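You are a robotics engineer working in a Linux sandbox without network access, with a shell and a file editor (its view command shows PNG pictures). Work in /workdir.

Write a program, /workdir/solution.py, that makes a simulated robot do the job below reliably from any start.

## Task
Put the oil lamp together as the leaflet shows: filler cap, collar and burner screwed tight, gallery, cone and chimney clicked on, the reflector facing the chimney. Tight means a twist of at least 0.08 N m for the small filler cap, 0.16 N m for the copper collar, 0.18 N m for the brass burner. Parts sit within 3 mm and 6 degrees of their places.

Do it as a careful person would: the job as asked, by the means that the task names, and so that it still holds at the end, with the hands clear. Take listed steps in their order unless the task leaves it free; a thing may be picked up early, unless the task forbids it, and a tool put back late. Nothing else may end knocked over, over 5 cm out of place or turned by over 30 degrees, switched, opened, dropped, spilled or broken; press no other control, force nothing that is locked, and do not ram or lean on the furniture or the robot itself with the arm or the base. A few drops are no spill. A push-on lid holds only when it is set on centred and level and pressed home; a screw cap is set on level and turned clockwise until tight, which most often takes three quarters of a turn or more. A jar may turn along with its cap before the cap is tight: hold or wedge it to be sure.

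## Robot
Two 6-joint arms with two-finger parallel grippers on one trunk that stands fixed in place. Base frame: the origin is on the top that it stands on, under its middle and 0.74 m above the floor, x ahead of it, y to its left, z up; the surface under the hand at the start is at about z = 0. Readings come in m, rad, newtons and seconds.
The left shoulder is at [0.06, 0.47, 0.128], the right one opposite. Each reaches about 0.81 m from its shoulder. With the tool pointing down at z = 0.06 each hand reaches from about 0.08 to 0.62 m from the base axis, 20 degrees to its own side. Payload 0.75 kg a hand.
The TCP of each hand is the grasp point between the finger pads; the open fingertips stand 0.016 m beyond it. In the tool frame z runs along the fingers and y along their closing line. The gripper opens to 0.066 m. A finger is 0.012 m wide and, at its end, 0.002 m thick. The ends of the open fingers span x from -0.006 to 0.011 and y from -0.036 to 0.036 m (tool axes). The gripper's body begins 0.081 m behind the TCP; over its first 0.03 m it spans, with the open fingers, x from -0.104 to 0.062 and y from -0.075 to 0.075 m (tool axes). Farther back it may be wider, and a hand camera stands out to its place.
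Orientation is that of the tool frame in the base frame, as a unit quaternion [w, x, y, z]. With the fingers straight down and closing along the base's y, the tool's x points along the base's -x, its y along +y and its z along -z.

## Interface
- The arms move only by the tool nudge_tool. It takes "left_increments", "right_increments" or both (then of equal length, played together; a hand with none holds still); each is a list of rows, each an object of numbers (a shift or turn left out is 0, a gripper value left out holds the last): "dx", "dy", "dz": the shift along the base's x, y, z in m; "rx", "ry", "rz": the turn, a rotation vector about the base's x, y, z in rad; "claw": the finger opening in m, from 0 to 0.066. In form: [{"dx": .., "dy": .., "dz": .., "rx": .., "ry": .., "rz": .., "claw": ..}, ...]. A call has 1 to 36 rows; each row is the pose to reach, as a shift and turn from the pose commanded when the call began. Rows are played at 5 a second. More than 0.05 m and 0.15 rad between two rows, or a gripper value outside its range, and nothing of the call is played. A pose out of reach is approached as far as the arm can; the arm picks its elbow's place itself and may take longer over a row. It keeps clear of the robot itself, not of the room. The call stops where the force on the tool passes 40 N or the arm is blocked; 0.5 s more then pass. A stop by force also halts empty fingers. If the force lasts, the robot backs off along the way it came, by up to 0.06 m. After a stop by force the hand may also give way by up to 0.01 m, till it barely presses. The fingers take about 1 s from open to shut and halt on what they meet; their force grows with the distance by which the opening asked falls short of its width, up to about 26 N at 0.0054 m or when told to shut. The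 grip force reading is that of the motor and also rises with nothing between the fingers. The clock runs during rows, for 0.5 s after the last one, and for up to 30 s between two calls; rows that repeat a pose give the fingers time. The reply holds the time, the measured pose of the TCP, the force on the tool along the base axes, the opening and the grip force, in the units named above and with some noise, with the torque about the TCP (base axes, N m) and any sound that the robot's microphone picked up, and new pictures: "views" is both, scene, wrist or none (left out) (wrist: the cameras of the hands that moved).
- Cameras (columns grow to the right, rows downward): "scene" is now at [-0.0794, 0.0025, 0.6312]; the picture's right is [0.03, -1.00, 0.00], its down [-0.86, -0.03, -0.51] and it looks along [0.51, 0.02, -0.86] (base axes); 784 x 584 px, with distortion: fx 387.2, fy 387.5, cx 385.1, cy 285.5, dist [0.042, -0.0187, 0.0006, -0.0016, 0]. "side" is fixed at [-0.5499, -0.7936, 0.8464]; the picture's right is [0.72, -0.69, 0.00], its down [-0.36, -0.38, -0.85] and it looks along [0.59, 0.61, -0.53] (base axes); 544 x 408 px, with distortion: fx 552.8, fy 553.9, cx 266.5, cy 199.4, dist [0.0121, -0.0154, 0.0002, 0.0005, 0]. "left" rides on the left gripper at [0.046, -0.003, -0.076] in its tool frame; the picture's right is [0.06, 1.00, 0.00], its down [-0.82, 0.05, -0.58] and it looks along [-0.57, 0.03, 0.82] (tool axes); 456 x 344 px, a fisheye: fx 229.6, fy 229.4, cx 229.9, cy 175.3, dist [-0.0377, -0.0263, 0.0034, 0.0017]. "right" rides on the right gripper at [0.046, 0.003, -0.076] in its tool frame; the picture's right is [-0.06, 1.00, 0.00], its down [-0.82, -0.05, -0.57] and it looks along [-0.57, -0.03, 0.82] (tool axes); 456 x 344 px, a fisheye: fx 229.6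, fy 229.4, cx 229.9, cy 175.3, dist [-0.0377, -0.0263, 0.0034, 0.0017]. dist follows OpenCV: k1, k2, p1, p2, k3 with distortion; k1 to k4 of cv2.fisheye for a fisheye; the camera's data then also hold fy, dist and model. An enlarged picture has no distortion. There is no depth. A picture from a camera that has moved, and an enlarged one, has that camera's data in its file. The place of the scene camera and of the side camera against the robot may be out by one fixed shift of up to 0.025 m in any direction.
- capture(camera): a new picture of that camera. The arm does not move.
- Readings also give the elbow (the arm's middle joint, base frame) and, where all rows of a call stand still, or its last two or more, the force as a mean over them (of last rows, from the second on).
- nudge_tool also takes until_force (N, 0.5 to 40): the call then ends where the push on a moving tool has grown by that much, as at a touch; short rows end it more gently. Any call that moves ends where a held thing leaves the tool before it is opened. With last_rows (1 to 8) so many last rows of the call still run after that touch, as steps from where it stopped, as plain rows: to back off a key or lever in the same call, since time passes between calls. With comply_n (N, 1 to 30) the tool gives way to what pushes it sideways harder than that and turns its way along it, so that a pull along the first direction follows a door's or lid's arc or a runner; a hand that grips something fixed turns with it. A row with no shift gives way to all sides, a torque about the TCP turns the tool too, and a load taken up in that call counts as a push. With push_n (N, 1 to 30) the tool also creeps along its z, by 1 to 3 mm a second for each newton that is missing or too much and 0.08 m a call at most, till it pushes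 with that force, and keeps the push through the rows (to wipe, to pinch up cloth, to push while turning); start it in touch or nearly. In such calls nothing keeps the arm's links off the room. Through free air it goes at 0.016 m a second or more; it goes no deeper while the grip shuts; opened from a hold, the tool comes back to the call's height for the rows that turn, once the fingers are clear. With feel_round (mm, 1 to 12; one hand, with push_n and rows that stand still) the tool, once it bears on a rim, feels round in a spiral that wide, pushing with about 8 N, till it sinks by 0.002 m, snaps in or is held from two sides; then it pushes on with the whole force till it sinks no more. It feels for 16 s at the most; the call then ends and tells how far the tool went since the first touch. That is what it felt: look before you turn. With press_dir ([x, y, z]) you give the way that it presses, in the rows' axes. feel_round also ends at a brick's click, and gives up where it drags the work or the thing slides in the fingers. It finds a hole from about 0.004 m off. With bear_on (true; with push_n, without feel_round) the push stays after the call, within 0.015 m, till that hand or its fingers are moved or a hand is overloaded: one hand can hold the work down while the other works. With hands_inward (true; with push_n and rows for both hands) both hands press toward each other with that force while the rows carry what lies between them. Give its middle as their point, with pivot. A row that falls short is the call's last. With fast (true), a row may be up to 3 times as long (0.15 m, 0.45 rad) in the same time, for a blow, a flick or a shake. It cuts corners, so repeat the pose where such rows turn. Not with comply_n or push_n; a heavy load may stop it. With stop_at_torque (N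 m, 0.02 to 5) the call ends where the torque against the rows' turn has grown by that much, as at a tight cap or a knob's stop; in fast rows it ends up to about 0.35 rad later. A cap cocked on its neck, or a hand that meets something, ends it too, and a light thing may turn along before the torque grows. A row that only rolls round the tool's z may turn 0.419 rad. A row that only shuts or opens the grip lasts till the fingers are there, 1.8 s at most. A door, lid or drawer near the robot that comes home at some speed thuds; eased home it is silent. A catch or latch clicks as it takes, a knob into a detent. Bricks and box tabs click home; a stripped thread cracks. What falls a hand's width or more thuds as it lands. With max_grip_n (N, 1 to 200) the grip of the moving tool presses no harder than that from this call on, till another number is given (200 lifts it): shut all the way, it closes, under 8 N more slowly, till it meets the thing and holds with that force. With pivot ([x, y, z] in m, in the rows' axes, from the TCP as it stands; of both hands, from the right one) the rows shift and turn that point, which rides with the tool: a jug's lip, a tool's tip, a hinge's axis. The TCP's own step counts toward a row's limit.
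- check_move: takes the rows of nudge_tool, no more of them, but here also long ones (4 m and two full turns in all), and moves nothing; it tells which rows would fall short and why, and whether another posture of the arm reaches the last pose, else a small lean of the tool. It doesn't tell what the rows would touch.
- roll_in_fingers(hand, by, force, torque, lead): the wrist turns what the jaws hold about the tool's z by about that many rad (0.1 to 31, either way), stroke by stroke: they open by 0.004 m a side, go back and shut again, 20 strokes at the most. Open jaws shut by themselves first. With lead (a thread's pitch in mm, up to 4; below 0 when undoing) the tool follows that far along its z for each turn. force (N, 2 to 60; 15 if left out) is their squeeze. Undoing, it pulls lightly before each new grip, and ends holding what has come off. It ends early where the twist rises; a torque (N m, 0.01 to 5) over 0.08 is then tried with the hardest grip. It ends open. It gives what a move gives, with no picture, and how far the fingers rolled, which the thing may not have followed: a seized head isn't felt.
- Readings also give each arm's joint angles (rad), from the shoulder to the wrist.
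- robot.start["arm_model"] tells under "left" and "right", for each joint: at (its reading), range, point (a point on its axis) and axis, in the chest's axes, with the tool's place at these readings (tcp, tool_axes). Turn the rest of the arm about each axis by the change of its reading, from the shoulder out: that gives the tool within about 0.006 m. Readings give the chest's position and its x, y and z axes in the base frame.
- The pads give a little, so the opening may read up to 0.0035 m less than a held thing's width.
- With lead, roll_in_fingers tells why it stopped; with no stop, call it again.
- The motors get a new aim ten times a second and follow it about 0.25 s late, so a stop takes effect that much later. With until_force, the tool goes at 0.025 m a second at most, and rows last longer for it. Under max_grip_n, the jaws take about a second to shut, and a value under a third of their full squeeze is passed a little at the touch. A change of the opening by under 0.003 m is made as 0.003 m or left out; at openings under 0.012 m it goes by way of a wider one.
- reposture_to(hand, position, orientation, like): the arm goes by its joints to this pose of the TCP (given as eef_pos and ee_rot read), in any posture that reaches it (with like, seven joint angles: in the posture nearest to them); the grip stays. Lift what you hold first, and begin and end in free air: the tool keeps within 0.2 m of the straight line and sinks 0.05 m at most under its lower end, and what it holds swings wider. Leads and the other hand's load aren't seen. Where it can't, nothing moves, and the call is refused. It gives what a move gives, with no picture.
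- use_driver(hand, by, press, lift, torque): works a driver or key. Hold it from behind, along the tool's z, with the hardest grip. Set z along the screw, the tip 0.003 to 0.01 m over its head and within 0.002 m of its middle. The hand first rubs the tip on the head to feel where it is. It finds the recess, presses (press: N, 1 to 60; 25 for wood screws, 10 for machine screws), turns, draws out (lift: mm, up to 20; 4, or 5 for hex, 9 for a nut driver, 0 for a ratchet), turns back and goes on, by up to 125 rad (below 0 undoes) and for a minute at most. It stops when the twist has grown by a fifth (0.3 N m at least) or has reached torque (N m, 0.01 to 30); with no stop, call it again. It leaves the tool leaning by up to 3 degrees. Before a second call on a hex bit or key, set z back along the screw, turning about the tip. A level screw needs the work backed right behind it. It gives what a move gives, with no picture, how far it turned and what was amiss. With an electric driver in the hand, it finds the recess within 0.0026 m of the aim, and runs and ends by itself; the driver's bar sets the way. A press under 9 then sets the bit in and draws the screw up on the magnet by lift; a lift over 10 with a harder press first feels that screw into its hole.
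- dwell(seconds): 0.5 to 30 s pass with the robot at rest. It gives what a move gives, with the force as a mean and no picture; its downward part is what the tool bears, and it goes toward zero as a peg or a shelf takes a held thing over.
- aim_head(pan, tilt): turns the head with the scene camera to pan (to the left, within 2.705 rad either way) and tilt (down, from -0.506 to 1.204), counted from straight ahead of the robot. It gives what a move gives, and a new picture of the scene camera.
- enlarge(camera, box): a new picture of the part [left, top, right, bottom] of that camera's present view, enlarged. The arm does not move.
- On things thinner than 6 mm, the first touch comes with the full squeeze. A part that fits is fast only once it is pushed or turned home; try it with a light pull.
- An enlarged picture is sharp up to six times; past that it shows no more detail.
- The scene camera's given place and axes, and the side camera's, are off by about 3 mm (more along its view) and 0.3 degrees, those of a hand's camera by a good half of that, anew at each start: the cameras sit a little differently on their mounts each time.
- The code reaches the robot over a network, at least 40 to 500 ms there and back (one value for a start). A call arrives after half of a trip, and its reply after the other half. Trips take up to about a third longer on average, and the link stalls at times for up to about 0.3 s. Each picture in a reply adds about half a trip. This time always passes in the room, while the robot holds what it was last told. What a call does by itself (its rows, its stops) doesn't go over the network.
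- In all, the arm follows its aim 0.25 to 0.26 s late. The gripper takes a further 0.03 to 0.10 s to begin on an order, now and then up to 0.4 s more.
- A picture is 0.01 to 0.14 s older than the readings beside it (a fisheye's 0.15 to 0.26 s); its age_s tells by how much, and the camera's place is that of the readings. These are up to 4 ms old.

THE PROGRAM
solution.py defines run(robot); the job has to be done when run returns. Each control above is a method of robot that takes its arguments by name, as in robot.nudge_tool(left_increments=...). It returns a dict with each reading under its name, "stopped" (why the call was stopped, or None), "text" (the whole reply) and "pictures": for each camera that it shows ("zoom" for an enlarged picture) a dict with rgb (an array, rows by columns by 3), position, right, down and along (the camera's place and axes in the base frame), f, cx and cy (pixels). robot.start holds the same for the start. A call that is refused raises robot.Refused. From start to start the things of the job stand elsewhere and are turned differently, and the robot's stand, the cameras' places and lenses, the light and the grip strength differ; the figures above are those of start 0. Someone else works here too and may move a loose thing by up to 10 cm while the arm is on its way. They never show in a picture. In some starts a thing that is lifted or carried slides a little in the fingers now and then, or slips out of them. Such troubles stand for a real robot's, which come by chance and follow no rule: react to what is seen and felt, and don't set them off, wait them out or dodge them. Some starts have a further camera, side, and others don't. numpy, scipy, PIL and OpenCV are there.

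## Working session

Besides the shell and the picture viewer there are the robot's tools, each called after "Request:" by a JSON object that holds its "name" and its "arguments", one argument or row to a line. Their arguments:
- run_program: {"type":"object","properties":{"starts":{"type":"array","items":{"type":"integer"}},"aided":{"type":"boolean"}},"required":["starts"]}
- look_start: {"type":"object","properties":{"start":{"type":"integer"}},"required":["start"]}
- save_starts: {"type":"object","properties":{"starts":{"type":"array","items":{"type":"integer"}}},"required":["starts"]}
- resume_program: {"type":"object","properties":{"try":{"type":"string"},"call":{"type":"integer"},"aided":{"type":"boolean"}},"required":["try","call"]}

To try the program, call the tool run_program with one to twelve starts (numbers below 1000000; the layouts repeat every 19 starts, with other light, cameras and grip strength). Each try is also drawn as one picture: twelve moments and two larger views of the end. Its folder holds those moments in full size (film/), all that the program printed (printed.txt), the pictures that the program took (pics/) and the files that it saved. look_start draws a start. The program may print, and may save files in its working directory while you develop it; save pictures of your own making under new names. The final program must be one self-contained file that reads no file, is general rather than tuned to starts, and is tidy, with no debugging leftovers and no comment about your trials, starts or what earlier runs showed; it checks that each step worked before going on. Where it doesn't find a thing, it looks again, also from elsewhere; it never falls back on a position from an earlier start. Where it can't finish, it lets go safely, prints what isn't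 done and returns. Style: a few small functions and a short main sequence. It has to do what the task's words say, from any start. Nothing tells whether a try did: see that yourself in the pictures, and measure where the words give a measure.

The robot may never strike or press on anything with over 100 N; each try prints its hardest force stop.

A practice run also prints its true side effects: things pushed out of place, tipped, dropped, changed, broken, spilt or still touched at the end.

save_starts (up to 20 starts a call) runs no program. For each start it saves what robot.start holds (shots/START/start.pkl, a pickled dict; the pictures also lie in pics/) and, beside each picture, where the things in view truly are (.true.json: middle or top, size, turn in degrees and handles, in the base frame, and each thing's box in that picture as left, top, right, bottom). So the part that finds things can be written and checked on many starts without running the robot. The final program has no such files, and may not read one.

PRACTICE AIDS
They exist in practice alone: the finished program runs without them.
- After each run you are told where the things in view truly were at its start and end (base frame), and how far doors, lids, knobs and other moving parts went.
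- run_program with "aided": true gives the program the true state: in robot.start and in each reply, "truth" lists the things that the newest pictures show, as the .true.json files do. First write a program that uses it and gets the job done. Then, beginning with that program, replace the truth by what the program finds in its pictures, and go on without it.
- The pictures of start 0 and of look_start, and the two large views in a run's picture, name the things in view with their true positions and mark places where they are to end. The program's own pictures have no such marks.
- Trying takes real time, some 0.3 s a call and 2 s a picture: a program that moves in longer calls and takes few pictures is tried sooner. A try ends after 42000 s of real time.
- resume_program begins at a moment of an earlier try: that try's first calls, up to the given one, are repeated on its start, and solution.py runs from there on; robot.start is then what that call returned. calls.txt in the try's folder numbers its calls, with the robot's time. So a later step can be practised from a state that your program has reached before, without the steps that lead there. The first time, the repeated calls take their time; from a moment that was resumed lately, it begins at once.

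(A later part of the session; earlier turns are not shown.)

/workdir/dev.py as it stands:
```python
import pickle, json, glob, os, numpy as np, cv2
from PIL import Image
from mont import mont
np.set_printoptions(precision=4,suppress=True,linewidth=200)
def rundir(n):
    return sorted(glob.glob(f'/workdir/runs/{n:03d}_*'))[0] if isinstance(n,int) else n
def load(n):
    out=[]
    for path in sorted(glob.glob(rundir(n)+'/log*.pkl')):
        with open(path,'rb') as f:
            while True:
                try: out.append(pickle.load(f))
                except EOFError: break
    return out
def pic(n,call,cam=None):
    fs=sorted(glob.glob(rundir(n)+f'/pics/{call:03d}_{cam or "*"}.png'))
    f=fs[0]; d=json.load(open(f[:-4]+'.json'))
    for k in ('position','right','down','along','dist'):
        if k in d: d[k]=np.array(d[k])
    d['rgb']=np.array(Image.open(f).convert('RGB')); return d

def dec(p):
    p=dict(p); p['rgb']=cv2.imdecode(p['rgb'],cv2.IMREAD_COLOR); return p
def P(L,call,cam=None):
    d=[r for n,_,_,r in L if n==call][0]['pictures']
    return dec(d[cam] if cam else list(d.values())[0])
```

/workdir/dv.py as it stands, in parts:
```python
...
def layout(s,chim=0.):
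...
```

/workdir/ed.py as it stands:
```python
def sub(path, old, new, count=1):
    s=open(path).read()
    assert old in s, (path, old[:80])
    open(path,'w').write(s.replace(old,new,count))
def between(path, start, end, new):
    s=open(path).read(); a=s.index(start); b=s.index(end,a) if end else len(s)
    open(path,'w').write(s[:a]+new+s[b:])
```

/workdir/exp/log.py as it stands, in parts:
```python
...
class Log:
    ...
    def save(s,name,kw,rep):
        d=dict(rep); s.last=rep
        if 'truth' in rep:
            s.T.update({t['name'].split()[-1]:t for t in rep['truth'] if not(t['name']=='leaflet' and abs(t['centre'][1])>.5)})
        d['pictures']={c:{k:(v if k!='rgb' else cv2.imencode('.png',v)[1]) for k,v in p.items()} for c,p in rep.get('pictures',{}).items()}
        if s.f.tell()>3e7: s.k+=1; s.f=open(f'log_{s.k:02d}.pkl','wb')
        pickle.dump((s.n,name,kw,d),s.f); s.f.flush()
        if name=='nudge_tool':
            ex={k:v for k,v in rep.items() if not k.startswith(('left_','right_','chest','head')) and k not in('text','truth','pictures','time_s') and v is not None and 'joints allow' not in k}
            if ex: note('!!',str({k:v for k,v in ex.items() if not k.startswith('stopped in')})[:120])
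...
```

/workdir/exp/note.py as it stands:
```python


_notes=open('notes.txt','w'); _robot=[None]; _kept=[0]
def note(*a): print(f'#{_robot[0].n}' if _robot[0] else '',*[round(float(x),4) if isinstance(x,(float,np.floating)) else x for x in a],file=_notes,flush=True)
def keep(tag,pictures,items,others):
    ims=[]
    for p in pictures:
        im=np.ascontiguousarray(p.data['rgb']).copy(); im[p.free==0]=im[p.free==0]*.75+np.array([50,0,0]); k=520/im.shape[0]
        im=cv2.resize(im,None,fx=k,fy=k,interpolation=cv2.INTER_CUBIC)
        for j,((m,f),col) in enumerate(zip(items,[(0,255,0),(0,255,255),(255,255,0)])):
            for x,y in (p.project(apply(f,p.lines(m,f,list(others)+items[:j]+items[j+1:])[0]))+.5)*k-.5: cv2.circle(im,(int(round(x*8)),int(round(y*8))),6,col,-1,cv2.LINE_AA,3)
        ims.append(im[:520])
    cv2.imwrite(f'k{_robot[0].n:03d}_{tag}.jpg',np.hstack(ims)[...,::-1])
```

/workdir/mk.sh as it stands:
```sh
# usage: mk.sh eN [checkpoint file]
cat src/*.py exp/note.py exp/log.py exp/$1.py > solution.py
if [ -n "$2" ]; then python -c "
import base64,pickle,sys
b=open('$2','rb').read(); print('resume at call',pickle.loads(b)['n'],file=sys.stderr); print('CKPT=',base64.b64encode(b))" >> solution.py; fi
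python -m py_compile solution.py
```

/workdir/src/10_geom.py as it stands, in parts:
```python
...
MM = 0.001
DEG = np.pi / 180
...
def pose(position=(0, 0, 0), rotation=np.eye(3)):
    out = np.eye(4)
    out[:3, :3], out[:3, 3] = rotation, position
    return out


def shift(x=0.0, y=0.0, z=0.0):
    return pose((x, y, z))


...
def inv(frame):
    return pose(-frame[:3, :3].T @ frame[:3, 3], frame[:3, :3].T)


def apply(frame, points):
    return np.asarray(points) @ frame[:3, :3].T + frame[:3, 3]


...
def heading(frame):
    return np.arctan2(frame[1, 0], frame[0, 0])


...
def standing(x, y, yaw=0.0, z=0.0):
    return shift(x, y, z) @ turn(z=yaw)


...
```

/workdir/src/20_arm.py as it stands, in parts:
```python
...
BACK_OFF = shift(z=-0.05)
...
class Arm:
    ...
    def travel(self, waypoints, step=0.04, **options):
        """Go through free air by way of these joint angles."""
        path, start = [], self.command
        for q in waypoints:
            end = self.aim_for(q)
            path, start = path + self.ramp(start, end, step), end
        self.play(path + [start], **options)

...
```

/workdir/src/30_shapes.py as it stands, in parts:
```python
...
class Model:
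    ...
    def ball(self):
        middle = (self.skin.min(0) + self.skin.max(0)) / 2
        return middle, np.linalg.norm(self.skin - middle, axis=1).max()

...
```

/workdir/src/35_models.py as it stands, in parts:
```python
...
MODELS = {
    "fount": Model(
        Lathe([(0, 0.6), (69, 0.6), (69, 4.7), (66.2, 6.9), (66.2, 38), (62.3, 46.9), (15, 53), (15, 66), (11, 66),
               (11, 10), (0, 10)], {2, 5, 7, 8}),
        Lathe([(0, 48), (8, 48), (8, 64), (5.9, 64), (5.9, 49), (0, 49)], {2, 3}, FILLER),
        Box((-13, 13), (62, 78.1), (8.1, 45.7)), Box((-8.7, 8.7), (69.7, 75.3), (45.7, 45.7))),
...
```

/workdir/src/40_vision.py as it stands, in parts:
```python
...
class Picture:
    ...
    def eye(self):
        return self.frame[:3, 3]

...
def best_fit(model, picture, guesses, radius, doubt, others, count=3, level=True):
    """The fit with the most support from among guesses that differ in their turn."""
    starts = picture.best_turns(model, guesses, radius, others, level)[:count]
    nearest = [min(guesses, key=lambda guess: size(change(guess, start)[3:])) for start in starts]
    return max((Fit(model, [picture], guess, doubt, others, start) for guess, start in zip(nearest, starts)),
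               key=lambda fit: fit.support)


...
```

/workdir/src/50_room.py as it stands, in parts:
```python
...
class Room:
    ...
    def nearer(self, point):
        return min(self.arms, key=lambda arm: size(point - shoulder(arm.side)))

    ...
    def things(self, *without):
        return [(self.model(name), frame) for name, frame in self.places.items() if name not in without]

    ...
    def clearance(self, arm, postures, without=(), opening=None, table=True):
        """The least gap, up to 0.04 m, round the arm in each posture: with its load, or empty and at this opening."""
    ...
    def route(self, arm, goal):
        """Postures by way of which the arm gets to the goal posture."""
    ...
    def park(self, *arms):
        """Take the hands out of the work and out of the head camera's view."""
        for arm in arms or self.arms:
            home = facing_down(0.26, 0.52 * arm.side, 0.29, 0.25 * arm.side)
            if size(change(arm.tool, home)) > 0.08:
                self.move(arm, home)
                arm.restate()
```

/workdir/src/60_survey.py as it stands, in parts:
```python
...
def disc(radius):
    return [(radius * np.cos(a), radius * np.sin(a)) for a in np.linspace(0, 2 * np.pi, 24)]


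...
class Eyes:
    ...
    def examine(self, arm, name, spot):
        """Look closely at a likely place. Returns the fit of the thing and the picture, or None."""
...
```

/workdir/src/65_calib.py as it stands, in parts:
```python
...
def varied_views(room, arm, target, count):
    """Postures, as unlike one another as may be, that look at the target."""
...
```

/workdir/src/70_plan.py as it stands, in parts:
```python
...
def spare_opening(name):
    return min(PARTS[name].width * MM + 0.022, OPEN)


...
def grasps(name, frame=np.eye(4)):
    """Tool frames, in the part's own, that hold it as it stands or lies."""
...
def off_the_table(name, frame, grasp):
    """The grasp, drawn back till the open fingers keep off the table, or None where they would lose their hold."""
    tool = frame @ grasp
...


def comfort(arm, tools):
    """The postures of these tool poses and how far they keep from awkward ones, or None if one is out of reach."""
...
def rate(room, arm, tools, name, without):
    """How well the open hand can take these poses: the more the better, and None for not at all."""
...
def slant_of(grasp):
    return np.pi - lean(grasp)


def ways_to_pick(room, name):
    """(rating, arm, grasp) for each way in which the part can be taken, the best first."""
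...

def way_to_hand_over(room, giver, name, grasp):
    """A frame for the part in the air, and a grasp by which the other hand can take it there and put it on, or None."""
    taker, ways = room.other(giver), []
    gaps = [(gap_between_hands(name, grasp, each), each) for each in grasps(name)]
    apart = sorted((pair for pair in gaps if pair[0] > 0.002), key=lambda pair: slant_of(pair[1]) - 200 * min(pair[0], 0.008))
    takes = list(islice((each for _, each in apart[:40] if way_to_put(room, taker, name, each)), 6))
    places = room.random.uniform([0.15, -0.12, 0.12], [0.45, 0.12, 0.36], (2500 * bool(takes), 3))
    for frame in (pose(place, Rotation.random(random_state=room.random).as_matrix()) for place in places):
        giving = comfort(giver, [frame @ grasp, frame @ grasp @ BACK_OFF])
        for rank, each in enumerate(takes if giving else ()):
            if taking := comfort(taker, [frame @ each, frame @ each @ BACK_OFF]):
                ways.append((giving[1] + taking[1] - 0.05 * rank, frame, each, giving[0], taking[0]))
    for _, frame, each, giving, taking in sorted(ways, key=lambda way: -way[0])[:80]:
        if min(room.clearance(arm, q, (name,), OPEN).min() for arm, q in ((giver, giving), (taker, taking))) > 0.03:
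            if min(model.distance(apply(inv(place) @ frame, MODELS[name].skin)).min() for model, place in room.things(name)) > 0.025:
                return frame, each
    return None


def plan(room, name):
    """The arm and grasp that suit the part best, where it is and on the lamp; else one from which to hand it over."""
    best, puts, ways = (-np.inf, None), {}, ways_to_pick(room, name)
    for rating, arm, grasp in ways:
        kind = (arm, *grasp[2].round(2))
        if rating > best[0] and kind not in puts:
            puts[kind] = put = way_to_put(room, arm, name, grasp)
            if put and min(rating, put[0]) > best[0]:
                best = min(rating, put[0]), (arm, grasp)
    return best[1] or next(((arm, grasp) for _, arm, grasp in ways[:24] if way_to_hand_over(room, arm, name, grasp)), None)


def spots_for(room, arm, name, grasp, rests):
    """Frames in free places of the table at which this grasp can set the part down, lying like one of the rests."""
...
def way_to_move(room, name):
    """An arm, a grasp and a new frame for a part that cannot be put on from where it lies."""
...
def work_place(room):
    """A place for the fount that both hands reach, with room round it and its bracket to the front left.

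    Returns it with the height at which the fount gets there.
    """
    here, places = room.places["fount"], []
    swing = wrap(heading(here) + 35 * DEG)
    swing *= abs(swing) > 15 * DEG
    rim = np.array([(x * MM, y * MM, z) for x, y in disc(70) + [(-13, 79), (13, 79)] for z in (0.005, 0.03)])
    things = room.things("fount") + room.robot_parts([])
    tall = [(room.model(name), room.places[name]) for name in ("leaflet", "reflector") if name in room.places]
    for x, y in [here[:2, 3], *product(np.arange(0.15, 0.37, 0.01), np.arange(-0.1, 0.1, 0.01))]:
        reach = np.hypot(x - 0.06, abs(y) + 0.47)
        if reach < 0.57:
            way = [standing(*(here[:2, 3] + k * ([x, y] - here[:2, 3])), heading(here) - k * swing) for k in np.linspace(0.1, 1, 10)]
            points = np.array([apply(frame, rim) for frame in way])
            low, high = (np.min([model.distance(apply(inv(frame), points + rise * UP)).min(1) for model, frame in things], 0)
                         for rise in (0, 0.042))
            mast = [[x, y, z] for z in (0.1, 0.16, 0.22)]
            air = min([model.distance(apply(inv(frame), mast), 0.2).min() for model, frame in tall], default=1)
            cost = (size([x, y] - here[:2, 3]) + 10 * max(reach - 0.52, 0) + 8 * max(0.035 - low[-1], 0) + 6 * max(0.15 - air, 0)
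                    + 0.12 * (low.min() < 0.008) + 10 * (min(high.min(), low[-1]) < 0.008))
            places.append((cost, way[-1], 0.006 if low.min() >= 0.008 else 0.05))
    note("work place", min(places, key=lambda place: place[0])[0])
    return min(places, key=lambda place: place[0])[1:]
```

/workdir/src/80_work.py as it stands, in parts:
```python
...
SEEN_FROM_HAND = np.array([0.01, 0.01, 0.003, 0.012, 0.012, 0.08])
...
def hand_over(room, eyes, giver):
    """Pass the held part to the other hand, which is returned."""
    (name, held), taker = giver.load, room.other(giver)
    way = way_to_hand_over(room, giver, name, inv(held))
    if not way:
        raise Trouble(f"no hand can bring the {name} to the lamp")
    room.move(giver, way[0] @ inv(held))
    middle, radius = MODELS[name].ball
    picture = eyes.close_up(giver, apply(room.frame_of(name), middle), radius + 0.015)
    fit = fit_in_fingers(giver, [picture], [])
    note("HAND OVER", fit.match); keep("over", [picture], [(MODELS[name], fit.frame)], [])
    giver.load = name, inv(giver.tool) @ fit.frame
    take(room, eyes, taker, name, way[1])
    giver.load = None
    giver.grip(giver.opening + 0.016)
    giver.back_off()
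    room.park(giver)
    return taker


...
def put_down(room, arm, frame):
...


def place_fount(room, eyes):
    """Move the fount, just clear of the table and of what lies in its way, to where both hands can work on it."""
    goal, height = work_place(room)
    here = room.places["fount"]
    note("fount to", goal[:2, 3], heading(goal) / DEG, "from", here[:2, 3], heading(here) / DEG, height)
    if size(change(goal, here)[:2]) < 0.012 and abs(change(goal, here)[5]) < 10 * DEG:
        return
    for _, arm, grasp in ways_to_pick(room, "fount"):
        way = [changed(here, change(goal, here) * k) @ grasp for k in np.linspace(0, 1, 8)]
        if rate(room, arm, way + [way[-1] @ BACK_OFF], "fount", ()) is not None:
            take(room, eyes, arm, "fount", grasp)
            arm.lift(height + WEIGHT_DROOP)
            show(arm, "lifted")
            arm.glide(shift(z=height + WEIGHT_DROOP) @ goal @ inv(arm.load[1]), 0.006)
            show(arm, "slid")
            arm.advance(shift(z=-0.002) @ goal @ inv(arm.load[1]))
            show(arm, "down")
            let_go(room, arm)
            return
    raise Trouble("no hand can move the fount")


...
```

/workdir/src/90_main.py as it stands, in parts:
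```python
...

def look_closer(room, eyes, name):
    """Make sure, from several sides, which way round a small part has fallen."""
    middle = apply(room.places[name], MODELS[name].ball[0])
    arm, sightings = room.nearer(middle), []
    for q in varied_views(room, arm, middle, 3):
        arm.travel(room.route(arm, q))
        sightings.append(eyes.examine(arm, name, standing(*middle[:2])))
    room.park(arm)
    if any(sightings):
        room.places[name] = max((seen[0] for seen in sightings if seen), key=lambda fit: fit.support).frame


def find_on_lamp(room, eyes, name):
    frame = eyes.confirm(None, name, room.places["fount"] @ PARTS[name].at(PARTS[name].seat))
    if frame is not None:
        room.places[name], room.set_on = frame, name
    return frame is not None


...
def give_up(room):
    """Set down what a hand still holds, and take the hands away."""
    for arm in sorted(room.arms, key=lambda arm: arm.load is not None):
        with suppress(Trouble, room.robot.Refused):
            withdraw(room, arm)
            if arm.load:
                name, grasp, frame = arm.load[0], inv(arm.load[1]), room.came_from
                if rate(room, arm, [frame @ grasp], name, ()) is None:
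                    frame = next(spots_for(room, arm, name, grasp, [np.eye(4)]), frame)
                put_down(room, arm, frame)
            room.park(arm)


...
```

View /tmp/m.png

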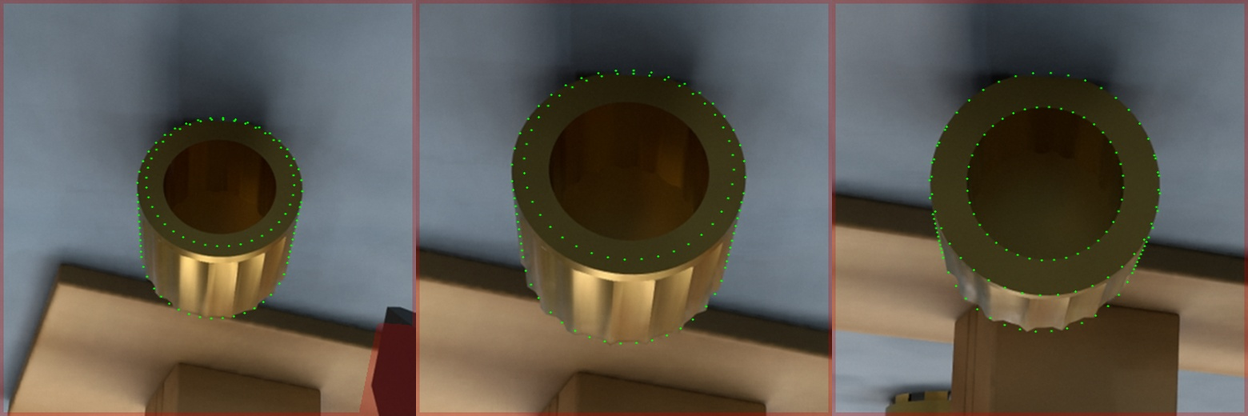

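View /workdir/runs/046_start0/k523_watch.jpg

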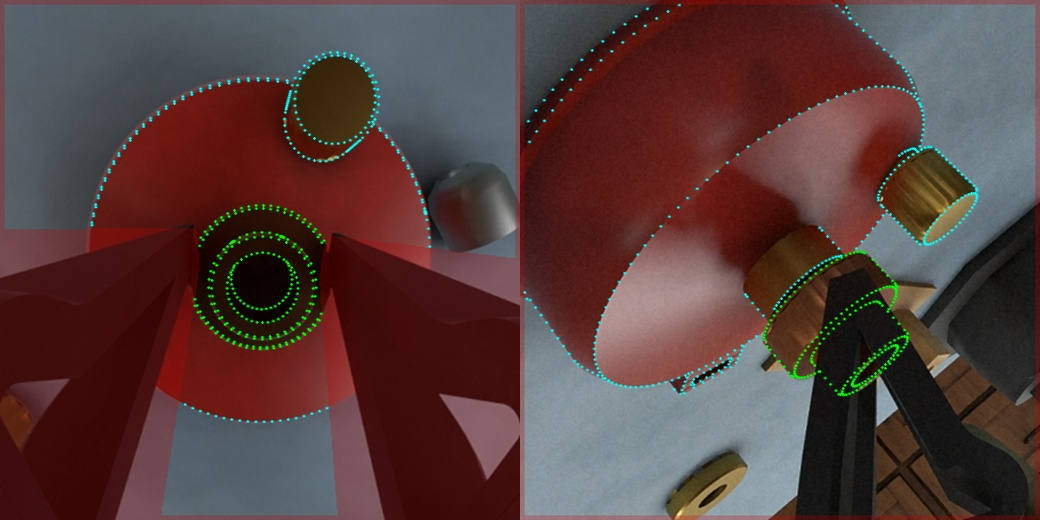

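```bash
cd /workdir && cat > e1.py <<'E'
from ed import *
sub('src/70_plan.py','def way_to_hand_over(room, giver, name, grasp):','def way_to_hand_over(room, giver, name, grasp, least_gap=0.003):')
sub('src/70_plan.py','if pair[0] > 0.002)','if pair[0] > least_gap)')
sub('src/80_work.py','''    way = way_to_hand_over(room, giver, name, inv(held))
    if not way:
''','''    way = way_to_hand_over(room, giver, name, inv(held), 0.0005)
    if not way:
        put_back(room, giver)
''')
sub('src/80_work.py','''def place_fount(room, eyes):''','''def put_back(room, arm):
    """Set the held part down where it came from, or else in a free place."""
    name, grasp, frame = arm.load[0], inv(arm.load[1]), room.came_from
    if rate(room, arm, [frame @ grasp], name, ()) is None:
        frame = next(spots_for(room, arm, name, grasp, [np.eye(4)]), frame)
    put_down(room, arm, frame)


def place_fount(room, eyes):''')
sub('src/90_main.py','''                name, grasp, frame = arm.load[0], inv(arm.load[1]), room.came_from
                if rate(room, arm, [frame @ grasp], name, ()) is None:
                    frame = next(spots_for(room, arm, name, grasp, [np.eye(4)]), frame)
                put_down(room, arm, frame)
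''','''                put_back(room, arm)
''')
between('src/90_main.py','def look_closer','def find_on_lamp','''def look_closer(room, eyes, name):
    """Make sure, from several sides, which way round a small part has fallen."""
    model, others = MODELS[name], room.things(name, "leaflet")
    middle = apply(room.places[name], model.ball[0])
    arm, sightings, frames = room.nearer(middle), [], []
    for q in varied_views(room, arm, middle, 4):
        arm.travel(room.route(arm, q))
        if seen := eyes.examine(arm, name, standing(*middle[:2])):
            sightings.append(seen[1])
            centred = pose(-apply(seen[0].frame, model.ball[0]) * [1, 1, 0]) @ seen[0].frame
            frames += [standing(*middle[:2], yaw) @ centred for yaw in (0, np.pi)]
    room.park(arm)
    if frames:
        room.places[name] = max(frames, key=lambda frame: sum(
            best_fit(model, picture, [frame], 0.018, SEEN_FROM_HAND, others).support for picture in sightings))


''')
sub('exp/log.py',"and 'joints allow' not in k}","and 'joints allow' not in k and k!='stops so far'}")
E
python e1.py; grep -n -A3 "def find_on_lamp" src/90_main.py; cat ed.py t18.py t13.py; time python t18.py cap collar cone burner gallery
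```

```text
35:def find_on_lamp(room, eyes, name):
36-    frame = eyes.confirm(None, name, room.places["fount"] @ PARTS[name].at(PARTS[name].seat))
37-    if frame is not None:
38-        room.places[name], room.set_on = frame, name
def sub(path, old, new, count=1):
    s=open(path).read()
    assert old in s, (path, old[:80])
    open(path,'w').write(s.replace(old,new,count))
def between(path, start, end, new):
    s=open(path).read(); a=s.index(start); b=s.index(end,a) if end else len(s)
    open(path,'w').write(s[:a]+new+s[b:])
from dv import *
import time,sys
def note(*a): pass
rng=np.random.default_rng(1)
for n in sys.argv[1:]:
  for k,rest in enumerate(FALLEN.get(n,LAID_OUT["chimney"])):
    res=[]; t=time.time()
    for trial in range(10):
        room=layout(0); room.places['fount']=standing(.246,-.004,-45*DEG)
        for m in list(PARTS)[1:]:
            room.places.pop(m); room.in_holder.discard(m)
            if m==n: break
            room.lamp=room.lamp.joined(MODELS[m],PARTS[m].at(PARTS[m].seat))
        while 1:
            f=standing(rng.uniform(.1,.42),rng.uniform(-.35,.35),rng.uniform(-3.14,3.14))@rest
            if min(m.distance(apply(inv(p)@f,MODELS[n].skin)).min() for m,p in room.things()+room.robot_parts([]))>.015: break
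        room.places[n]=f
        p=plan(room,n)
        res.append('NONE%d'%len(ways_to_pick(room,n)) if not p else p[0].name[0]+'%d'%round(slant_of(p[1])/DEG)+('' if way_to_put(room,p[0],n,p[1]) else 'H'))
    print(n,round(lean(rest)/DEG),' '.join(res),'%.1fs'%((time.time()-t)/10),flush=True)
from dv import *
import time
def note(*a): print('cost %.2f'%a[1],end=' ')
for s in range(19):
    room=layout(s); f0=room.places['fount']; t=time.time(); g,h=work_place(room)
    ok=None
    for r,arm,grasp in ways_to_pick(room,'fount'):
        way = [changed(f0, change(g, f0) * k) @ grasp for k in np.linspace(0, 1, 8)]
        rr=rate(room, arm, way + [way[-1] @ BACK_OFF], "fount", ())
        if rr is not None: ok=(arm.name,round(r,2),round(rr,2),round(lean(grasp@turn(y=np.pi))/DEG)); break
    room.places['fount']=g; res=[]
    for n in PARTS:
        if n=='fount': continue
        p=plan(room,n); res.append(n[:3]+':'+(p[0].name[0]+'%d'%round(lean(p[1]@turn(y=np.pi))/DEG) if p else 'NONE'))
        room.places.pop(n); room.in_holder.discard(n); room.lamp=room.lamp.joined(MODELS[n],PARTS[n].at(PARTS[n].seat))
    print('%2d'%s,f0[:2,3],'%4d'%(heading(f0)/DEG),'->',g[:2,3],h,ok,' '.join(res),'%.0fs'%(time.time()-t))
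cap 90 NONE6 NONE9 NONE10 r52 r52 NONE0 l80 NONE0 r65 NONE4 0.8s
cap 180 NONE11 NONE53 NONE59 NONE49 NONE55 NONE31 NONE44 NONE60 NONE4 NONE85 3.3s
collar 90 l110H l65 r110H r65 l110H r110H l52 NONE0 r52 r65 1.2s
collar 118 l110H l125H l110H r110H l110H l155H r125H r125H r125H l125H 1.8s
collar 180 r180H r180H r180H l180H r180H r180H r180H r180H r180H l180H 1.8s
cone 90 l125H r125H l125H r125H r125H r125H r125H NONE32 r125H NONE4 3.1s
burner 90 l65 r80 l65 r80 NONE0 NONE0 r80 r80 l65 r80 0.3s
burner 90 l65 r80 r80 r80 l110H r80 l110H NONE0 l80 r80 0.6s
burner 135 l125H l140H r140H r140H l140H r125H r140H r140H r140H l155H 1.6s
burner 135 l125H l140H l140H r140H l140H r140H r140H l140H r140H r140H 1.4s
burner 180 r180H r180H r180H l180H l160H r180H r180H l160H r180H l180H 1.7s
gallery 180 r180H l180H r180H r180H r180H r180H l180H l180H r180H r180H 1.5s
real	3m10.869s
user	3m4.875s
sys	0m0.132s
```

```bash
cd /workdir && cat > e1.py <<'E'
from ed import *
sub('src/70_plan.py','def way_to_hand_over(room, giver, name, grasp, least_gap=0.003):','def way_to_hand_over(room, giver, name, grasp, least_gap=0.0):')
sub('src/70_plan.py','''    return best[1] or next(((arm, grasp) for _, arm, grasp in ways[:24] if way_to_hand_over(room, arm, name, grasp)), None)''',
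'''    return best[1] or next(((arm, grasp) for gap, (_, arm, grasp) in product((0.003, 0.0018), ways[:24])
                            if way_to_hand_over(room, arm, name, grasp, gap)), None)''')
sub('src/80_work.py','inv(held), 0.0005)','inv(held))')
E
python e1.py; (python t18.py cap > /tmp/t18.txt &) ; time python t13.py; cat /tmp/t18.txt
```

```text
  . work place 0.068
 0 [ 0.25 -0.08] -109 -> [ 0.26 -0.01] 0.006 ('right', np.float64(1.5), np.float64(1.46), 0) cap:l0 col:l0 wic:l25 bur:l0 gal:r0 con:l0 chi:r65 ref:l42 6s
  . work place 0.051
 1 [0.16 0.09] -124 -> [0.16 0.04] 0.006 ('left', np.float64(1.5), np.float64(1.45), 0) cap:l0 col:l0 wic:l35 bur:l0 gal:l0 con:r0 chi:r80 ref:l42 6s
  . work place 0.052
 2 [0.22 0.08]   -7 -> [0.2  0.03] 0.006 ('left', np.float64(1.5), np.float64(1.5), 0) cap:r0 col:l0 wic:l35 bur:r0 gal:r0 con:r0 chi:r65 ref:l42 6s
  . work place 0.038
 3 [ 0.23 -0.03] -129 -> [ 0.2  -0.03] 0.006 ('left', np.float64(1.5), np.float64(1.44), 0) cap:l0 col:l0 wic:l25 bur:r0 gal:r0 con:r0 chi:r125 ref:l42 5s
  . work place 0.057
 4 [0.32 0.02]  -66 -> [ 0.28 -0.  ] 0.006 ('left', np.float64(1.5), np.float64(1.49), 0) cap:l12 col:l0 wic:l25 bur:r0 gal:r0 con:l0 chi:r65 ref:l42 5s
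  . work place 0.033
 5 [0.23 0.05] -109 -> [0.23 0.02] 0.006 ('right', np.float64(1.5), np.float64(1.47), 0) cap:l0 col:l0 wic:l25 bur:r0 gal:r0 con:l0 chi:r65 ref:l42 6s
  . work place 0.041
 6 [0.23 0.06]   14 -> [0.23 0.02] 0.006 ('left', np.float64(1.5), np.float64(1.49), 0) cap:r12 col:l0 wic:l25 bur:r0 gal:r0 con:r0 chi:r65 ref:l42 7s
  . work place 0.176
 7 [ 0.36 -0.  ]   23 -> [ 0.31 -0.  ] 0.006 ('right', np.float64(1.48), np.float64(1.47), 0) cap:l0 col:l0 wic:l25 bur:r0 gal:r0 con:r0 chi:r65 ref:l42 6s
  . work place 0.126
 8 [ 0.29 -0.07]  -74 -> [ 0.17 -0.03] 0.006 ('right', np.float64(1.5), np.float64(1.14), 0) cap:l0 col:l0 wic:l25 bur:r0 gal:r12 con:r0 chi:r95 ref:l42 5s
  . work place 0.24
 9 [0.33 0.1 ]  -48 -> [0.15 0.04] 0.006 ('left', np.float64(1.5), np.float64(1.49), 0) cap:l0 col:l0 wic:l35 bur:r0 gal:l0 con:r0 chi:r80 ref:l42 6s
  . work place 0.0
10 [0.24 0.  ]  -59 -> [0.24 0.  ] 0.006 ('right', np.float64(1.5), np.float64(1.49), 0) cap:l0 col:l0 wic:l25 bur:r0 gal:r0 con:r0 chi:r65 ref:l42 6s
  . work place 0.03
11 [ 0.26 -0.04]  -40 -> [ 0.26 -0.01] 0.006 ('right', np.float64(1.5), np.float64(1.5), 0) cap:r0 col:l0 wic:l25 bur:r0 gal:r12 con:l0 chi:r65 ref:l42 6s
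  . work place 0.268
12 [0.37 0.02]  -14 -> [ 0.33 -0.  ] 0.006 ('left', np.float64(1.5), np.float64(1.5), 0) cap:r24 col:l0 wic:l25 bur:r0 gal:r0 con:r0 chi:r95 ref:l42 6s
  . work place 0.018
13 [ 0.14 -0.04]  -83 -> [ 0.16 -0.04] 0.006 ('left', np.float64(1.5), np.float64(1.49), 0) cap:l12 col:l0 wic:l25 bur:r0 gal:r0 con:r0 chi:r65 ref:l42 6s
  . work place 0.159
14 [0.34 0.02]  149 -> [ 0.3 -0. ] 0.006 ('left', np.float64(1.5), np.float64(1.34), 0) cap:l0 col:l0 wic:l25 bur:r0 gal:l0 con:r0 chi:r65 ref:l61 5s
  . work place 0.188
15 [0.33 0.13]   69 -> [0.17 0.03] 0.006 ('left', np.float64(1.5), np.float64(1.46), 0) cap:r0 col:l0 wic:l35 bur:l0 gal:r0 con:r0 chi:r95 ref:l42 5s
  . work place 0.021
16 [ 0.19 -0.05]  -44 -> [ 0.19 -0.03] 0.006 ('left', np.float64(1.5), np.float64(1.5), 0) cap:l0 col:l0 wic:l25 bur:l0 gal:r0 con:l0 chi:r65 ref:l42 5s
  . work place 0.02
17 [0.28 0.02]  -75 -> [0.26 0.01] 0.006 ('left', np.float64(1.5), np.float64(1.49), 0) cap:l0 col:l0 wic:l25 bur:r0 gal:r0 con:r0 chi:r80 ref:l42 5s
  . work place 0.433
18 [ 0.34 -0.06]   90 -> [ 0.2  -0.03] 0.05 ('right', np.float64(1.5), np.float64(1.39), 0) cap:NONE col:l0 wic:l25 bur:r0 gal:r0 con:r0 chi:r65 ref:l75 6s
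cap 90 NONE6 NONE9 NONE10 r52 r52 NONE0 l80 NONE0 r65 NONE4 1.2s
cap 180 r160H r180H l180H r180H l180H l180H r180H l180H l180H r180H 4.2s
real	1m48.376s
user	1m46.267s
sys	0m0.122s
```

```bash
cd /workdir && cat > t19.py <<'E'
from dv import *
room=layout(18); g,h=work_place(room); room.places['fount']=g
for n,f in room.places.items(): print(n,f[:3,3],heading(f)/DEG)
w=ways_to_pick(room,'cap'); print(len(w),[(round(r,2),a.name,round(slant_of(g)/DEG)) for r,a,g in w[:10]])
f=room.places['cap']
for arm in room.arms:
  res=[]
  for g in grasps('cap',f):
    t=f@g; c=comfort(arm,[t@BACK_OFF,t,shift(z=.05)@t])
    if c: res.append((round(room.clearance(arm,c[0],('cap',),spare_opening('cap'),table=False).min()*1e3,1),round(slant_of(g)/DEG),off_the_table('cap',f,g) is not None))
  print(arm.name,sorted(res)[::-1][:10])
try: print(way_to_move(room,'cap'))
except Trouble as t: print(t)
E
python t19.py
```

```text
  . work place 0.433
fount [ 0.2  -0.03  0.  ] -35.00000000000001
cap [ 0.22 -0.07  0.  ] 153.0
collar [0.11 0.03 0.  ] -29.999999999999996
burner [ 0.26 -0.33  0.  ] -85.0
gallery [ 0.25 -0.21  0.  ] 113.0
cone [ 0.39 -0.34  0.  ] 91.0
chimney [-0.02 -0.25  0.05] 180.0
holder [0.35 0.12 0.  ] -97.0
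leaflet [ 0.49 -0.04  0.  ] -93.0
wick [0.36 0.17 0.  ] -97.0
reflector [0.35 0.09 0.  ] -97.0
0 []
left [(np.float64(-16.0), 12, True), (np.float64(-16.0), 12, True), (np.float64(-16.0), 12, True), (np.float64(-16.0), 12, True), (np.float64(-18.3), 24, True), (np.float64(-18.3), 24, True), (np.float64(-18.5), 24, True), (np.float64(-18.5), 24, True), (np.float64(-18.5), 0, True), (np.float64(-18.5), 0, True)]
right [(np.float64(-16.0), 12, True), (np.float64(-16.0), 12, True), (np.float64(-16.0), 12, True), (np.float64(-16.0), 12, True), (np.float64(-18.3), 24, True), (np.float64(-18.3), 24, True), (np.float64(-18.5), 24, True), (np.float64(-18.5), 24, True), (np.float64(-18.5), 0, True), (np.float64(-18.5), 0, True)]
no hand can take the cap
```

Request:
{"name": "look_start", "arguments": {
  "start": 18
}}

```text
time_s: 0.0
left_eef_pos: [0.2862, 0.0331, 0.261]
left_ee_rot: [-0.004, 0.003, 1.0, 0.008]
left_force: [1.1, 0.2, 0.2]
left_moment: [0.02, -0.05, 0.01]
left_opening: 0.066
left_grip_force: 0.0
left_joint angles: [1.093, 0.611, 0.0, 0.543, 0.0, 2.004, 1.086]
left_elbow: [0.1621, 0.2739, 0.3392]
right_eef_pos: [0.2681, -0.2305, 0.3246]
right_ee_rot: [-0.005, -0.001, 1.0, -0.005]
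right_force: [0.2, -0.7, -0.1]
right_moment: [-0.04, 0.01, 0.0]
right_opening: 0.066
right_grip_force: 0.1
right_joint angles: [0.855, -0.082, 0.0, 1.339, 0.0, 1.899, 0.852]
right_elbow: [0.0829, -0.4442, 0.432]
chest position: [0.0, -0.0001, 0.1281]
chest axes: [[1.0, 0.0, 0.0], [0.0, 1.0, 0.0], [0.0, 0.0, 1.0]]
head pan, tilt: [-0.298, 1.089]
pictures: runs/047_start18/pics/000_scene.png, runs/047_start18/pics/000_right.png, runs/047_start18/pics/000_left.png, runs/047_start18/pics/000_side.png
```

View /workdir/runs/047_start18/pics/000_scene.png

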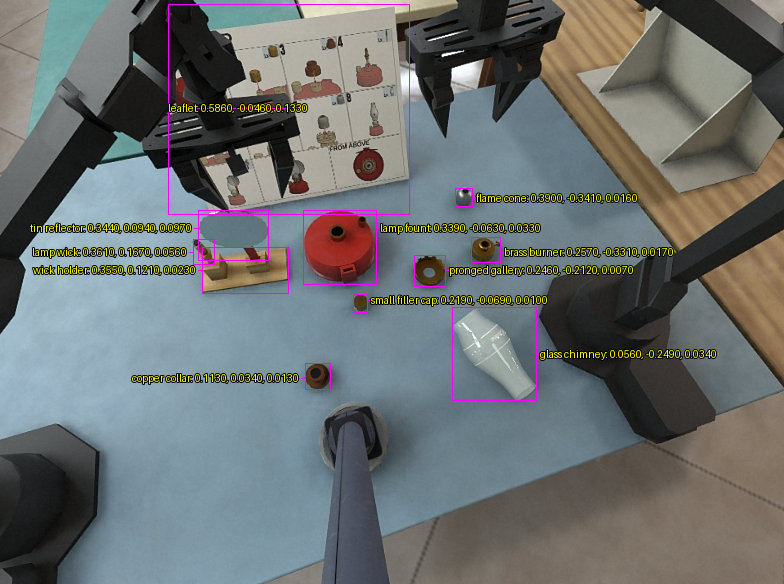

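```bash
cd /workdir && cat > e1.py <<'E'
from ed import *
sub('src/70_plan.py','''    rim = np.array([(x * MM, y * MM, z) for x, y in disc(70) + [(-13, 79), (13, 79)] for z in (0.005, 0.03)])''',
'''    foot = np.array([(x * MM, y * MM, z) for x, y in disc(70) + disc(45) + disc(15) + [(-13, 79), (13, 79)] for z in (0.005, 0.03)])''')
sub('src/70_plan.py','apply(frame, rim) for frame in way','apply(frame, foot) for frame in way')
E
python e1.py; sed -i 's/^for s in range(19):/import sys\nfor s in map(int,sys.argv[1:]) if sys.argv[1:] else range(19):/' t13.py; python t13.py 18 9 15 14 12 7 8
```

```text
  . work place 0.633
18 [ 0.34 -0.06]   90 -> [0.21 0.03] 0.05 ('right', np.float64(1.5), np.float64(1.1), 0) cap:l0 col:l0 wic:l25 bur:r0 gal:r0 con:r0 chi:r65 ref:l75 6s
  . work place 0.24
 9 [0.33 0.1 ]  -48 -> [0.15 0.04] 0.006 ('left', np.float64(1.5), np.float64(1.49), 0) cap:l0 col:l0 wic:l35 bur:r0 gal:l0 con:r0 chi:r80 ref:l42 5s
  . work place 0.188
15 [0.33 0.13]   69 -> [0.17 0.03] 0.006 ('left', np.float64(1.5), np.float64(1.46), 0) cap:r0 col:l0 wic:l35 bur:l0 gal:r0 con:r0 chi:r95 ref:l42 5s
  . work place 0.159
14 [0.34 0.02]  149 -> [ 0.3 -0. ] 0.006 ('left', np.float64(1.5), np.float64(1.34), 0) cap:l0 col:l0 wic:l25 bur:r0 gal:l0 con:r0 chi:r65 ref:l61 5s
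  . work place 0.268
12 [0.37 0.02]  -14 -> [ 0.33 -0.  ] 0.006 ('left', np.float64(1.5), np.float64(1.5), 0) cap:r24 col:l0 wic:l25 bur:r0 gal:r0 con:r0 chi:r95 ref:l42 6s
  . work place 0.176
 7 [ 0.36 -0.  ]   23 -> [ 0.31 -0.  ] 0.006 ('right', np.float64(1.48), np.float64(1.47), 0) cap:l0 col:l0 wic:l25 bur:r0 gal:r0 con:r0 chi:r65 ref:l42 5s
  . work place 0.126
 8 [ 0.29 -0.07]  -74 -> [ 0.17 -0.03] 0.006 ('right', np.float64(1.5), np.float64(1.14), 0) cap:l0 col:l0 wic:l25 bur:r0 gal:r12 con:r0 chi:r95 ref:l42 6s
```

```bash
cd /workdir && sh mk.sh e20 && mkdir -p hist && cp solution.py hist/048.py
```

```text
(no output)
```

Request:
{"name": "run_program", "arguments": {
  "starts": [9,22,26,31,33,37]
}}

```text
start 9: the program ran to its end; ended at 2170 s after 1042 calls; force stops 0; side effects: none; picture: runs/048_start9/film.png
truly, at the start (base frame, m): lamp fount middle [0.334, 0.103, 0.033], turned -48.0 degrees; lamp wick middle [0.39, 0.365, 0.056], turned -73.0 degrees; tin reflector middle [0.405, 0.292, 0.097], turned -73.0 degrees; small filler cap middle [0.112, 0.175, 0.01], turned -65.0 degrees; copper collar middle [0.079, 0.264, 0.013], turned -71.0 degrees; brass burner middle [0.391, -0.109, 0.017], turned 27.0 degrees; pronged gallery middle [0.22, -0.065, 0.007], turned 153.0 degrees; flame cone middle [0.246, -0.17, 0.016], turned -2.0 degrees; glass chimney middle [0.358, -0.26, 0.034], turned 124.0 degrees; wick holder middle [0.403, 0.32, 0.023], turned -73.0 degrees; leaflet middle [0.602, -0.006, 0.133], turned -96.0 degrees
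truly, at the end (base frame, m): lamp fount middle [0.139, 0.051, 0.033], turned -61.0 degrees; lamp wick middle [0.135, 0.05, 0.064], turned 173.0 degrees; tin reflector middle [0.192, 0.081, 0.106], turned -61.0 degrees; small filler cap middle [0.098, 0.086, 0.062], turned -105.0 degrees; copper collar middle [0.135, 0.049, 0.068], turned -74.0 degrees; brass burner middle [0.139, 0.054, 0.085], turned 47.0 degrees; pronged gallery middle [0.135, 0.049, 0.099], turned 152.0 degrees; flame cone middle [0.135, 0.049, 0.111], turned 48.0 degrees; glass chimney middle [0.135, 0.049, 0.17], turned -18.0 degrees; wick holder middle [0.402, 0.32, 0.023], turned -74.0 degrees; leaflet middle [0.53, -0.731, 0.133], turned 0.0 degrees
chimney: the chimney does not go in
chimney: the chimney does not go in
The lamp is put together.

start 22: the program ran to its end; ended at 1884 s after 760 calls; force stops 0; side effects: none; picture: runs/048_start22/film.png
truly, at the start (base frame, m): lamp fount middle [0.236, -0.032, 0.033], turned -129.0 degrees; lamp wick middle [0.3, 0.214, 0.056], turned -90.0 degrees; tin reflector middle [0.293, 0.14, 0.097], turned -90.0 degrees; small filler cap middle [0.185, 0.182, 0.01], turned 163.0 degrees; copper collar middle [0.204, 0.243, 0.013], turned -18.0 degrees; brass burner middle [-0.001, -0.124, 0.017], turned 149.0 degrees; pronged gallery middle [0.27, -0.252, 0.007], turned -78.0 degrees; flame cone middle [0.083, -0.249, 0.016], turned 136.0 degrees; glass chimney middle [0.38, -0.249, 0.031], turned -34.0 degrees; wick holder middle [0.3, 0.167, 0.023], turned -90.0 degrees; leaflet middle [0.568, -0.128, 0.133], turned -100.0 degrees
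truly, at the end (base frame, m): lamp fount middle [0.19, -0.027, 0.033], turned -45.0 degrees; lamp wick middle [0.186, -0.03, 0.064], turned -83.0 degrees; tin reflector middle [0.233, 0.016, 0.106], turned -45.0 degrees; small filler cap middle [0.141, -0.005, 0.062], turned 180.0 degrees; copper collar middle [0.187, -0.03, 0.068], turned 77.0 degrees; brass burner middle [0.186, -0.036, 0.085], turned -96.0 degrees; pronged gallery middle [0.187, -0.03, 0.099], turned -41.0 degrees; flame cone middle [0.187, -0.03, 0.111], turned 113.0 degrees; glass chimney middle [0.187, -0.03, 0.17], turned -45.0 degrees; wick holder middle [0.299, 0.168, 0.023], turned -90.0 degrees
The lamp is put together.

start 26: the program ran to its end; ended at 2446 s after 1221 calls; force stops 0; side effects: none; picture: runs/048_start26/film.png
truly, at the start (base frame, m): lamp fount middle [0.36, 0.0, 0.033], turned 23.0 degrees; lamp wick middle [0.301, 0.274, 0.056], turned -95.0 degrees; tin reflector middle [0.288, 0.201, 0.097], turned -95.0 degrees; small filler cap middle [0.221, 0.355, 0.01], turned 170.0 degrees; copper collar middle [0.462, 0.319, 0.013], turned -49.0 degrees; brass burner middle [0.249, -0.163, 0.017], turned -102.0 degrees; pronged gallery middle [0.18, -0.026, 0.007], turned 70.0 degrees; flame cone middle [0.467, -0.14, 0.016], turned 102.0 degrees; glass chimney middle [0.252, -0.273, 0.034], turned -162.0 degrees; wick holder middle [0.297, 0.228, 0.023], turned -95.0 degrees; leaflet middle [0.628, 0.079, 0.133], turned -86.0 degrees
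truly, at the end (base frame, m): lamp fount middle [0.313, -0.001, 0.033], turned -30.0 degrees; lamp wick middle [0.31, -0.005, 0.063], turned -38.0 degrees; tin reflector middle [0.343, 0.051, 0.106], turned -30.0 degrees; small filler cap middle [0.26, 0.008, 0.062], turned 99.0 degrees; copper collar middle [0.311, -0.005, 0.068], turned -120.0 degrees; brass burner middle [0.314, 0.0, 0.085], turned 61.0 degrees; pronged gallery middle [0.311, -0.005, 0.099], turned -47.0 degrees; flame cone middle [0.311, -0.005, 0.111], turned 126.0 degrees; glass chimney middle [0.311, -0.005, 0.17], turned -36.0 degrees; wick holder middle [0.296, 0.228, 0.023], turned -94.0 degrees; leaflet middle [0.53, -0.731, 0.133], turned 0.0 degrees
burner: the burner is not where it was
chimney: the chimney does not go in
chimney: the chimney does not go in
chimney: the lamp is not where it was
The lamp is put together.

start 31: the program ran to its end; ended at 2252 s after 1065 calls; force stops 0; side effects: none; picture: runs/048_start31/film.png
truly, at the start (base frame, m): lamp fount middle [0.376, 0.021, 0.033], turned -15.0 degrees; lamp wick middle [0.301, 0.31, 0.056], turned -106.0 degrees; tin reflector middle [0.274, 0.241, 0.097], turned -106.0 degrees; small filler cap middle [0.076, 0.019, 0.01], turned 25.0 degrees; copper collar middle [0.214, 0.048, 0.013], turned 63.0 degrees; brass burner middle [0.415, -0.297, 0.017], turned -86.0 degrees; pronged gallery middle [0.237, -0.217, 0.007], turned -64.0 degrees; flame cone middle [0.149, -0.163, 0.016], turned -12.0 degrees; glass chimney middle [0.418, -0.138, 0.034], turned 166.0 degrees; wick holder middle [0.288, 0.265, 0.023], turned -106.0 degrees; leaflet middle [0.639, -0.024, 0.133], turned -93.0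 degrees
truly, at the end (base frame, m): lamp fount middle [0.318, 0.023, 0.033], turned -42.0 degrees; lamp wick middle [0.315, 0.02, 0.063], turned -42.0 degrees; tin reflector middle [0.358, 0.068, 0.106], turned -42.0 degrees; small filler cap middle [0.269, 0.042, 0.062], turned -16.0 degrees; copper collar middle [0.315, 0.019, 0.068], turned 37.0 degrees; brass burner middle [0.315, 0.013, 0.085], turned -94.0 degrees; pronged gallery middle [0.315, 0.019, 0.099], turned -71.0 degrees; flame cone middle [0.315, 0.019, 0.111], turned -135.0 degrees; glass chimney middle [0.315, 0.019, 0.17], turned -42.0 degrees; wick holder middle [0.287, 0.266, 0.023], turned -105.0 degrees
chimney: the chimney does not go in
chimney: the chimney does not go in
The lamp is put together.

start 33: the program ran to its end; ended at 2071 s after 962 calls; force stops 0; side effects: none; picture: runs/048_start33/film.png
truly, at the start (base frame, m): lamp fount middle [0.341, 0.011, 0.033], turned 149.0 degrees; lamp wick middle [0.4, 0.285, 0.056], turned -85.0 degrees; tin reflector middle [0.399, 0.211, 0.097], turned -85.0 degrees; small filler cap middle [0.193, 0.297, 0.01], turned -101.0 degrees; copper collar middle [0.284, 0.232, 0.013], turned -150.0 degrees; brass burner middle [0.404, -0.286, 0.017], turned 169.0 degrees; pronged gallery middle [0.189, -0.065, 0.007], turned -76.0 degrees; flame cone middle [0.439, -0.21, 0.016], turned -143.0 degrees; glass chimney middle [0.254, -0.311, 0.034], turned 92.0 degrees; leaflet middle [0.617, -0.012, 0.133], turned -90.0 degrees; wick holder middle [0.404, 0.239, 0.023], turned -85.0 degrees
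truly, at the end (base frame, m): lamp fount middle [0.295, 0.011, 0.033], turned -41.0 degrees; lamp wick middle [0.293, 0.009, 0.063], turned -22.0 degrees; tin reflector middle [0.29, 0.326, 0.008], turned -15.0 degrees; small filler cap middle [0.246, 0.03, 0.062], turned -98.0 degrees; copper collar middle [0.292, 0.008, 0.068], turned -148.0 degrees; brass burner middle [0.288, 0.004, 0.085], turned -143.0 degrees; pronged gallery middle [0.292, 0.008, 0.099], turned -17.0 degrees; flame cone middle [0.292, 0.008, 0.111], turned -90.0 degrees; glass chimney middle [0.292, 0.008, 0.17], turned -175.0 degrees; wick holder middle [0.407, 0.239, 0.023], turned -83.0 degrees
reflector: the lamp is not where it was
reflector: the left hand was stopped: stopped in row 13 (left hand): the held thing left the tool; the commanded pose is now the measured one
reflector: no hand can take the reflector
reflector: no hand can take the reflector
Stopped: the step with the reflector failed 4 times. Not done: reflector.

start 37: the program ran to its end; ended at 1828 s after 735 calls; force stops 0; side effects: none; picture: runs/048_start37/film.png
truly, at the start (base frame, m): lamp fount middle [0.339, -0.063, 0.033], turned 90.0 degrees; lamp wick middle [0.361, 0.167, 0.056], turned -97.0 degrees; tin reflector middle [0.344, 0.094, 0.097], turned -97.0 degrees; small filler cap middle [0.219, -0.069, 0.01], turned 153.0 degrees; copper collar middle [0.113, 0.034, 0.013], turned -30.0 degrees; brass burner middle [0.257, -0.331, 0.017], turned -85.0 degrees; pronged gallery middle [0.246, -0.212, 0.007], turned 113.0 degrees; flame cone middle [0.39, -0.341, 0.016], turned 91.0 degrees; glass chimney middle [0.056, -0.249, 0.034], turned -159.0 degrees; leaflet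 middle [0.586, -0.046, 0.133], turned -93.0 degrees; wick holder middle [0.355, 0.121, 0.023], turned -97.0 degrees
truly, at the end (base frame, m): lamp fount middle [0.206, 0.037, 0.033], turned -49.0 degrees; lamp wick middle [0.203, 0.034, 0.064], turned 43.0 degrees; tin reflector middle [0.344, 0.094, 0.097], turned -97.0 degrees; small filler cap middle [0.16, 0.063, 0.062], turned 165.0 degrees; copper collar middle [0.203, 0.034, 0.068], turned -99.0 degrees; brass burner middle [0.205, 0.028, 0.085], turned -72.0 degrees; pronged gallery middle [0.203, 0.034, 0.099], turned 121.0 degrees; flame cone middle [0.203, 0.034, 0.111], turned 135.0 degrees; glass chimney middle [0.054, -0.257, 0.031], turned -93.0 degrees
burner: the left arm does not reach a pose
burner: the left arm does not reach a pose
chimney: the lamp is not where it was
chimney: the lamp is not where it was
chimney: the lamp is not where it was
chimney: the lamp is not where it was
Stopped: the step with the chimney failed 4 times. Not done: chimney, reflector.
```

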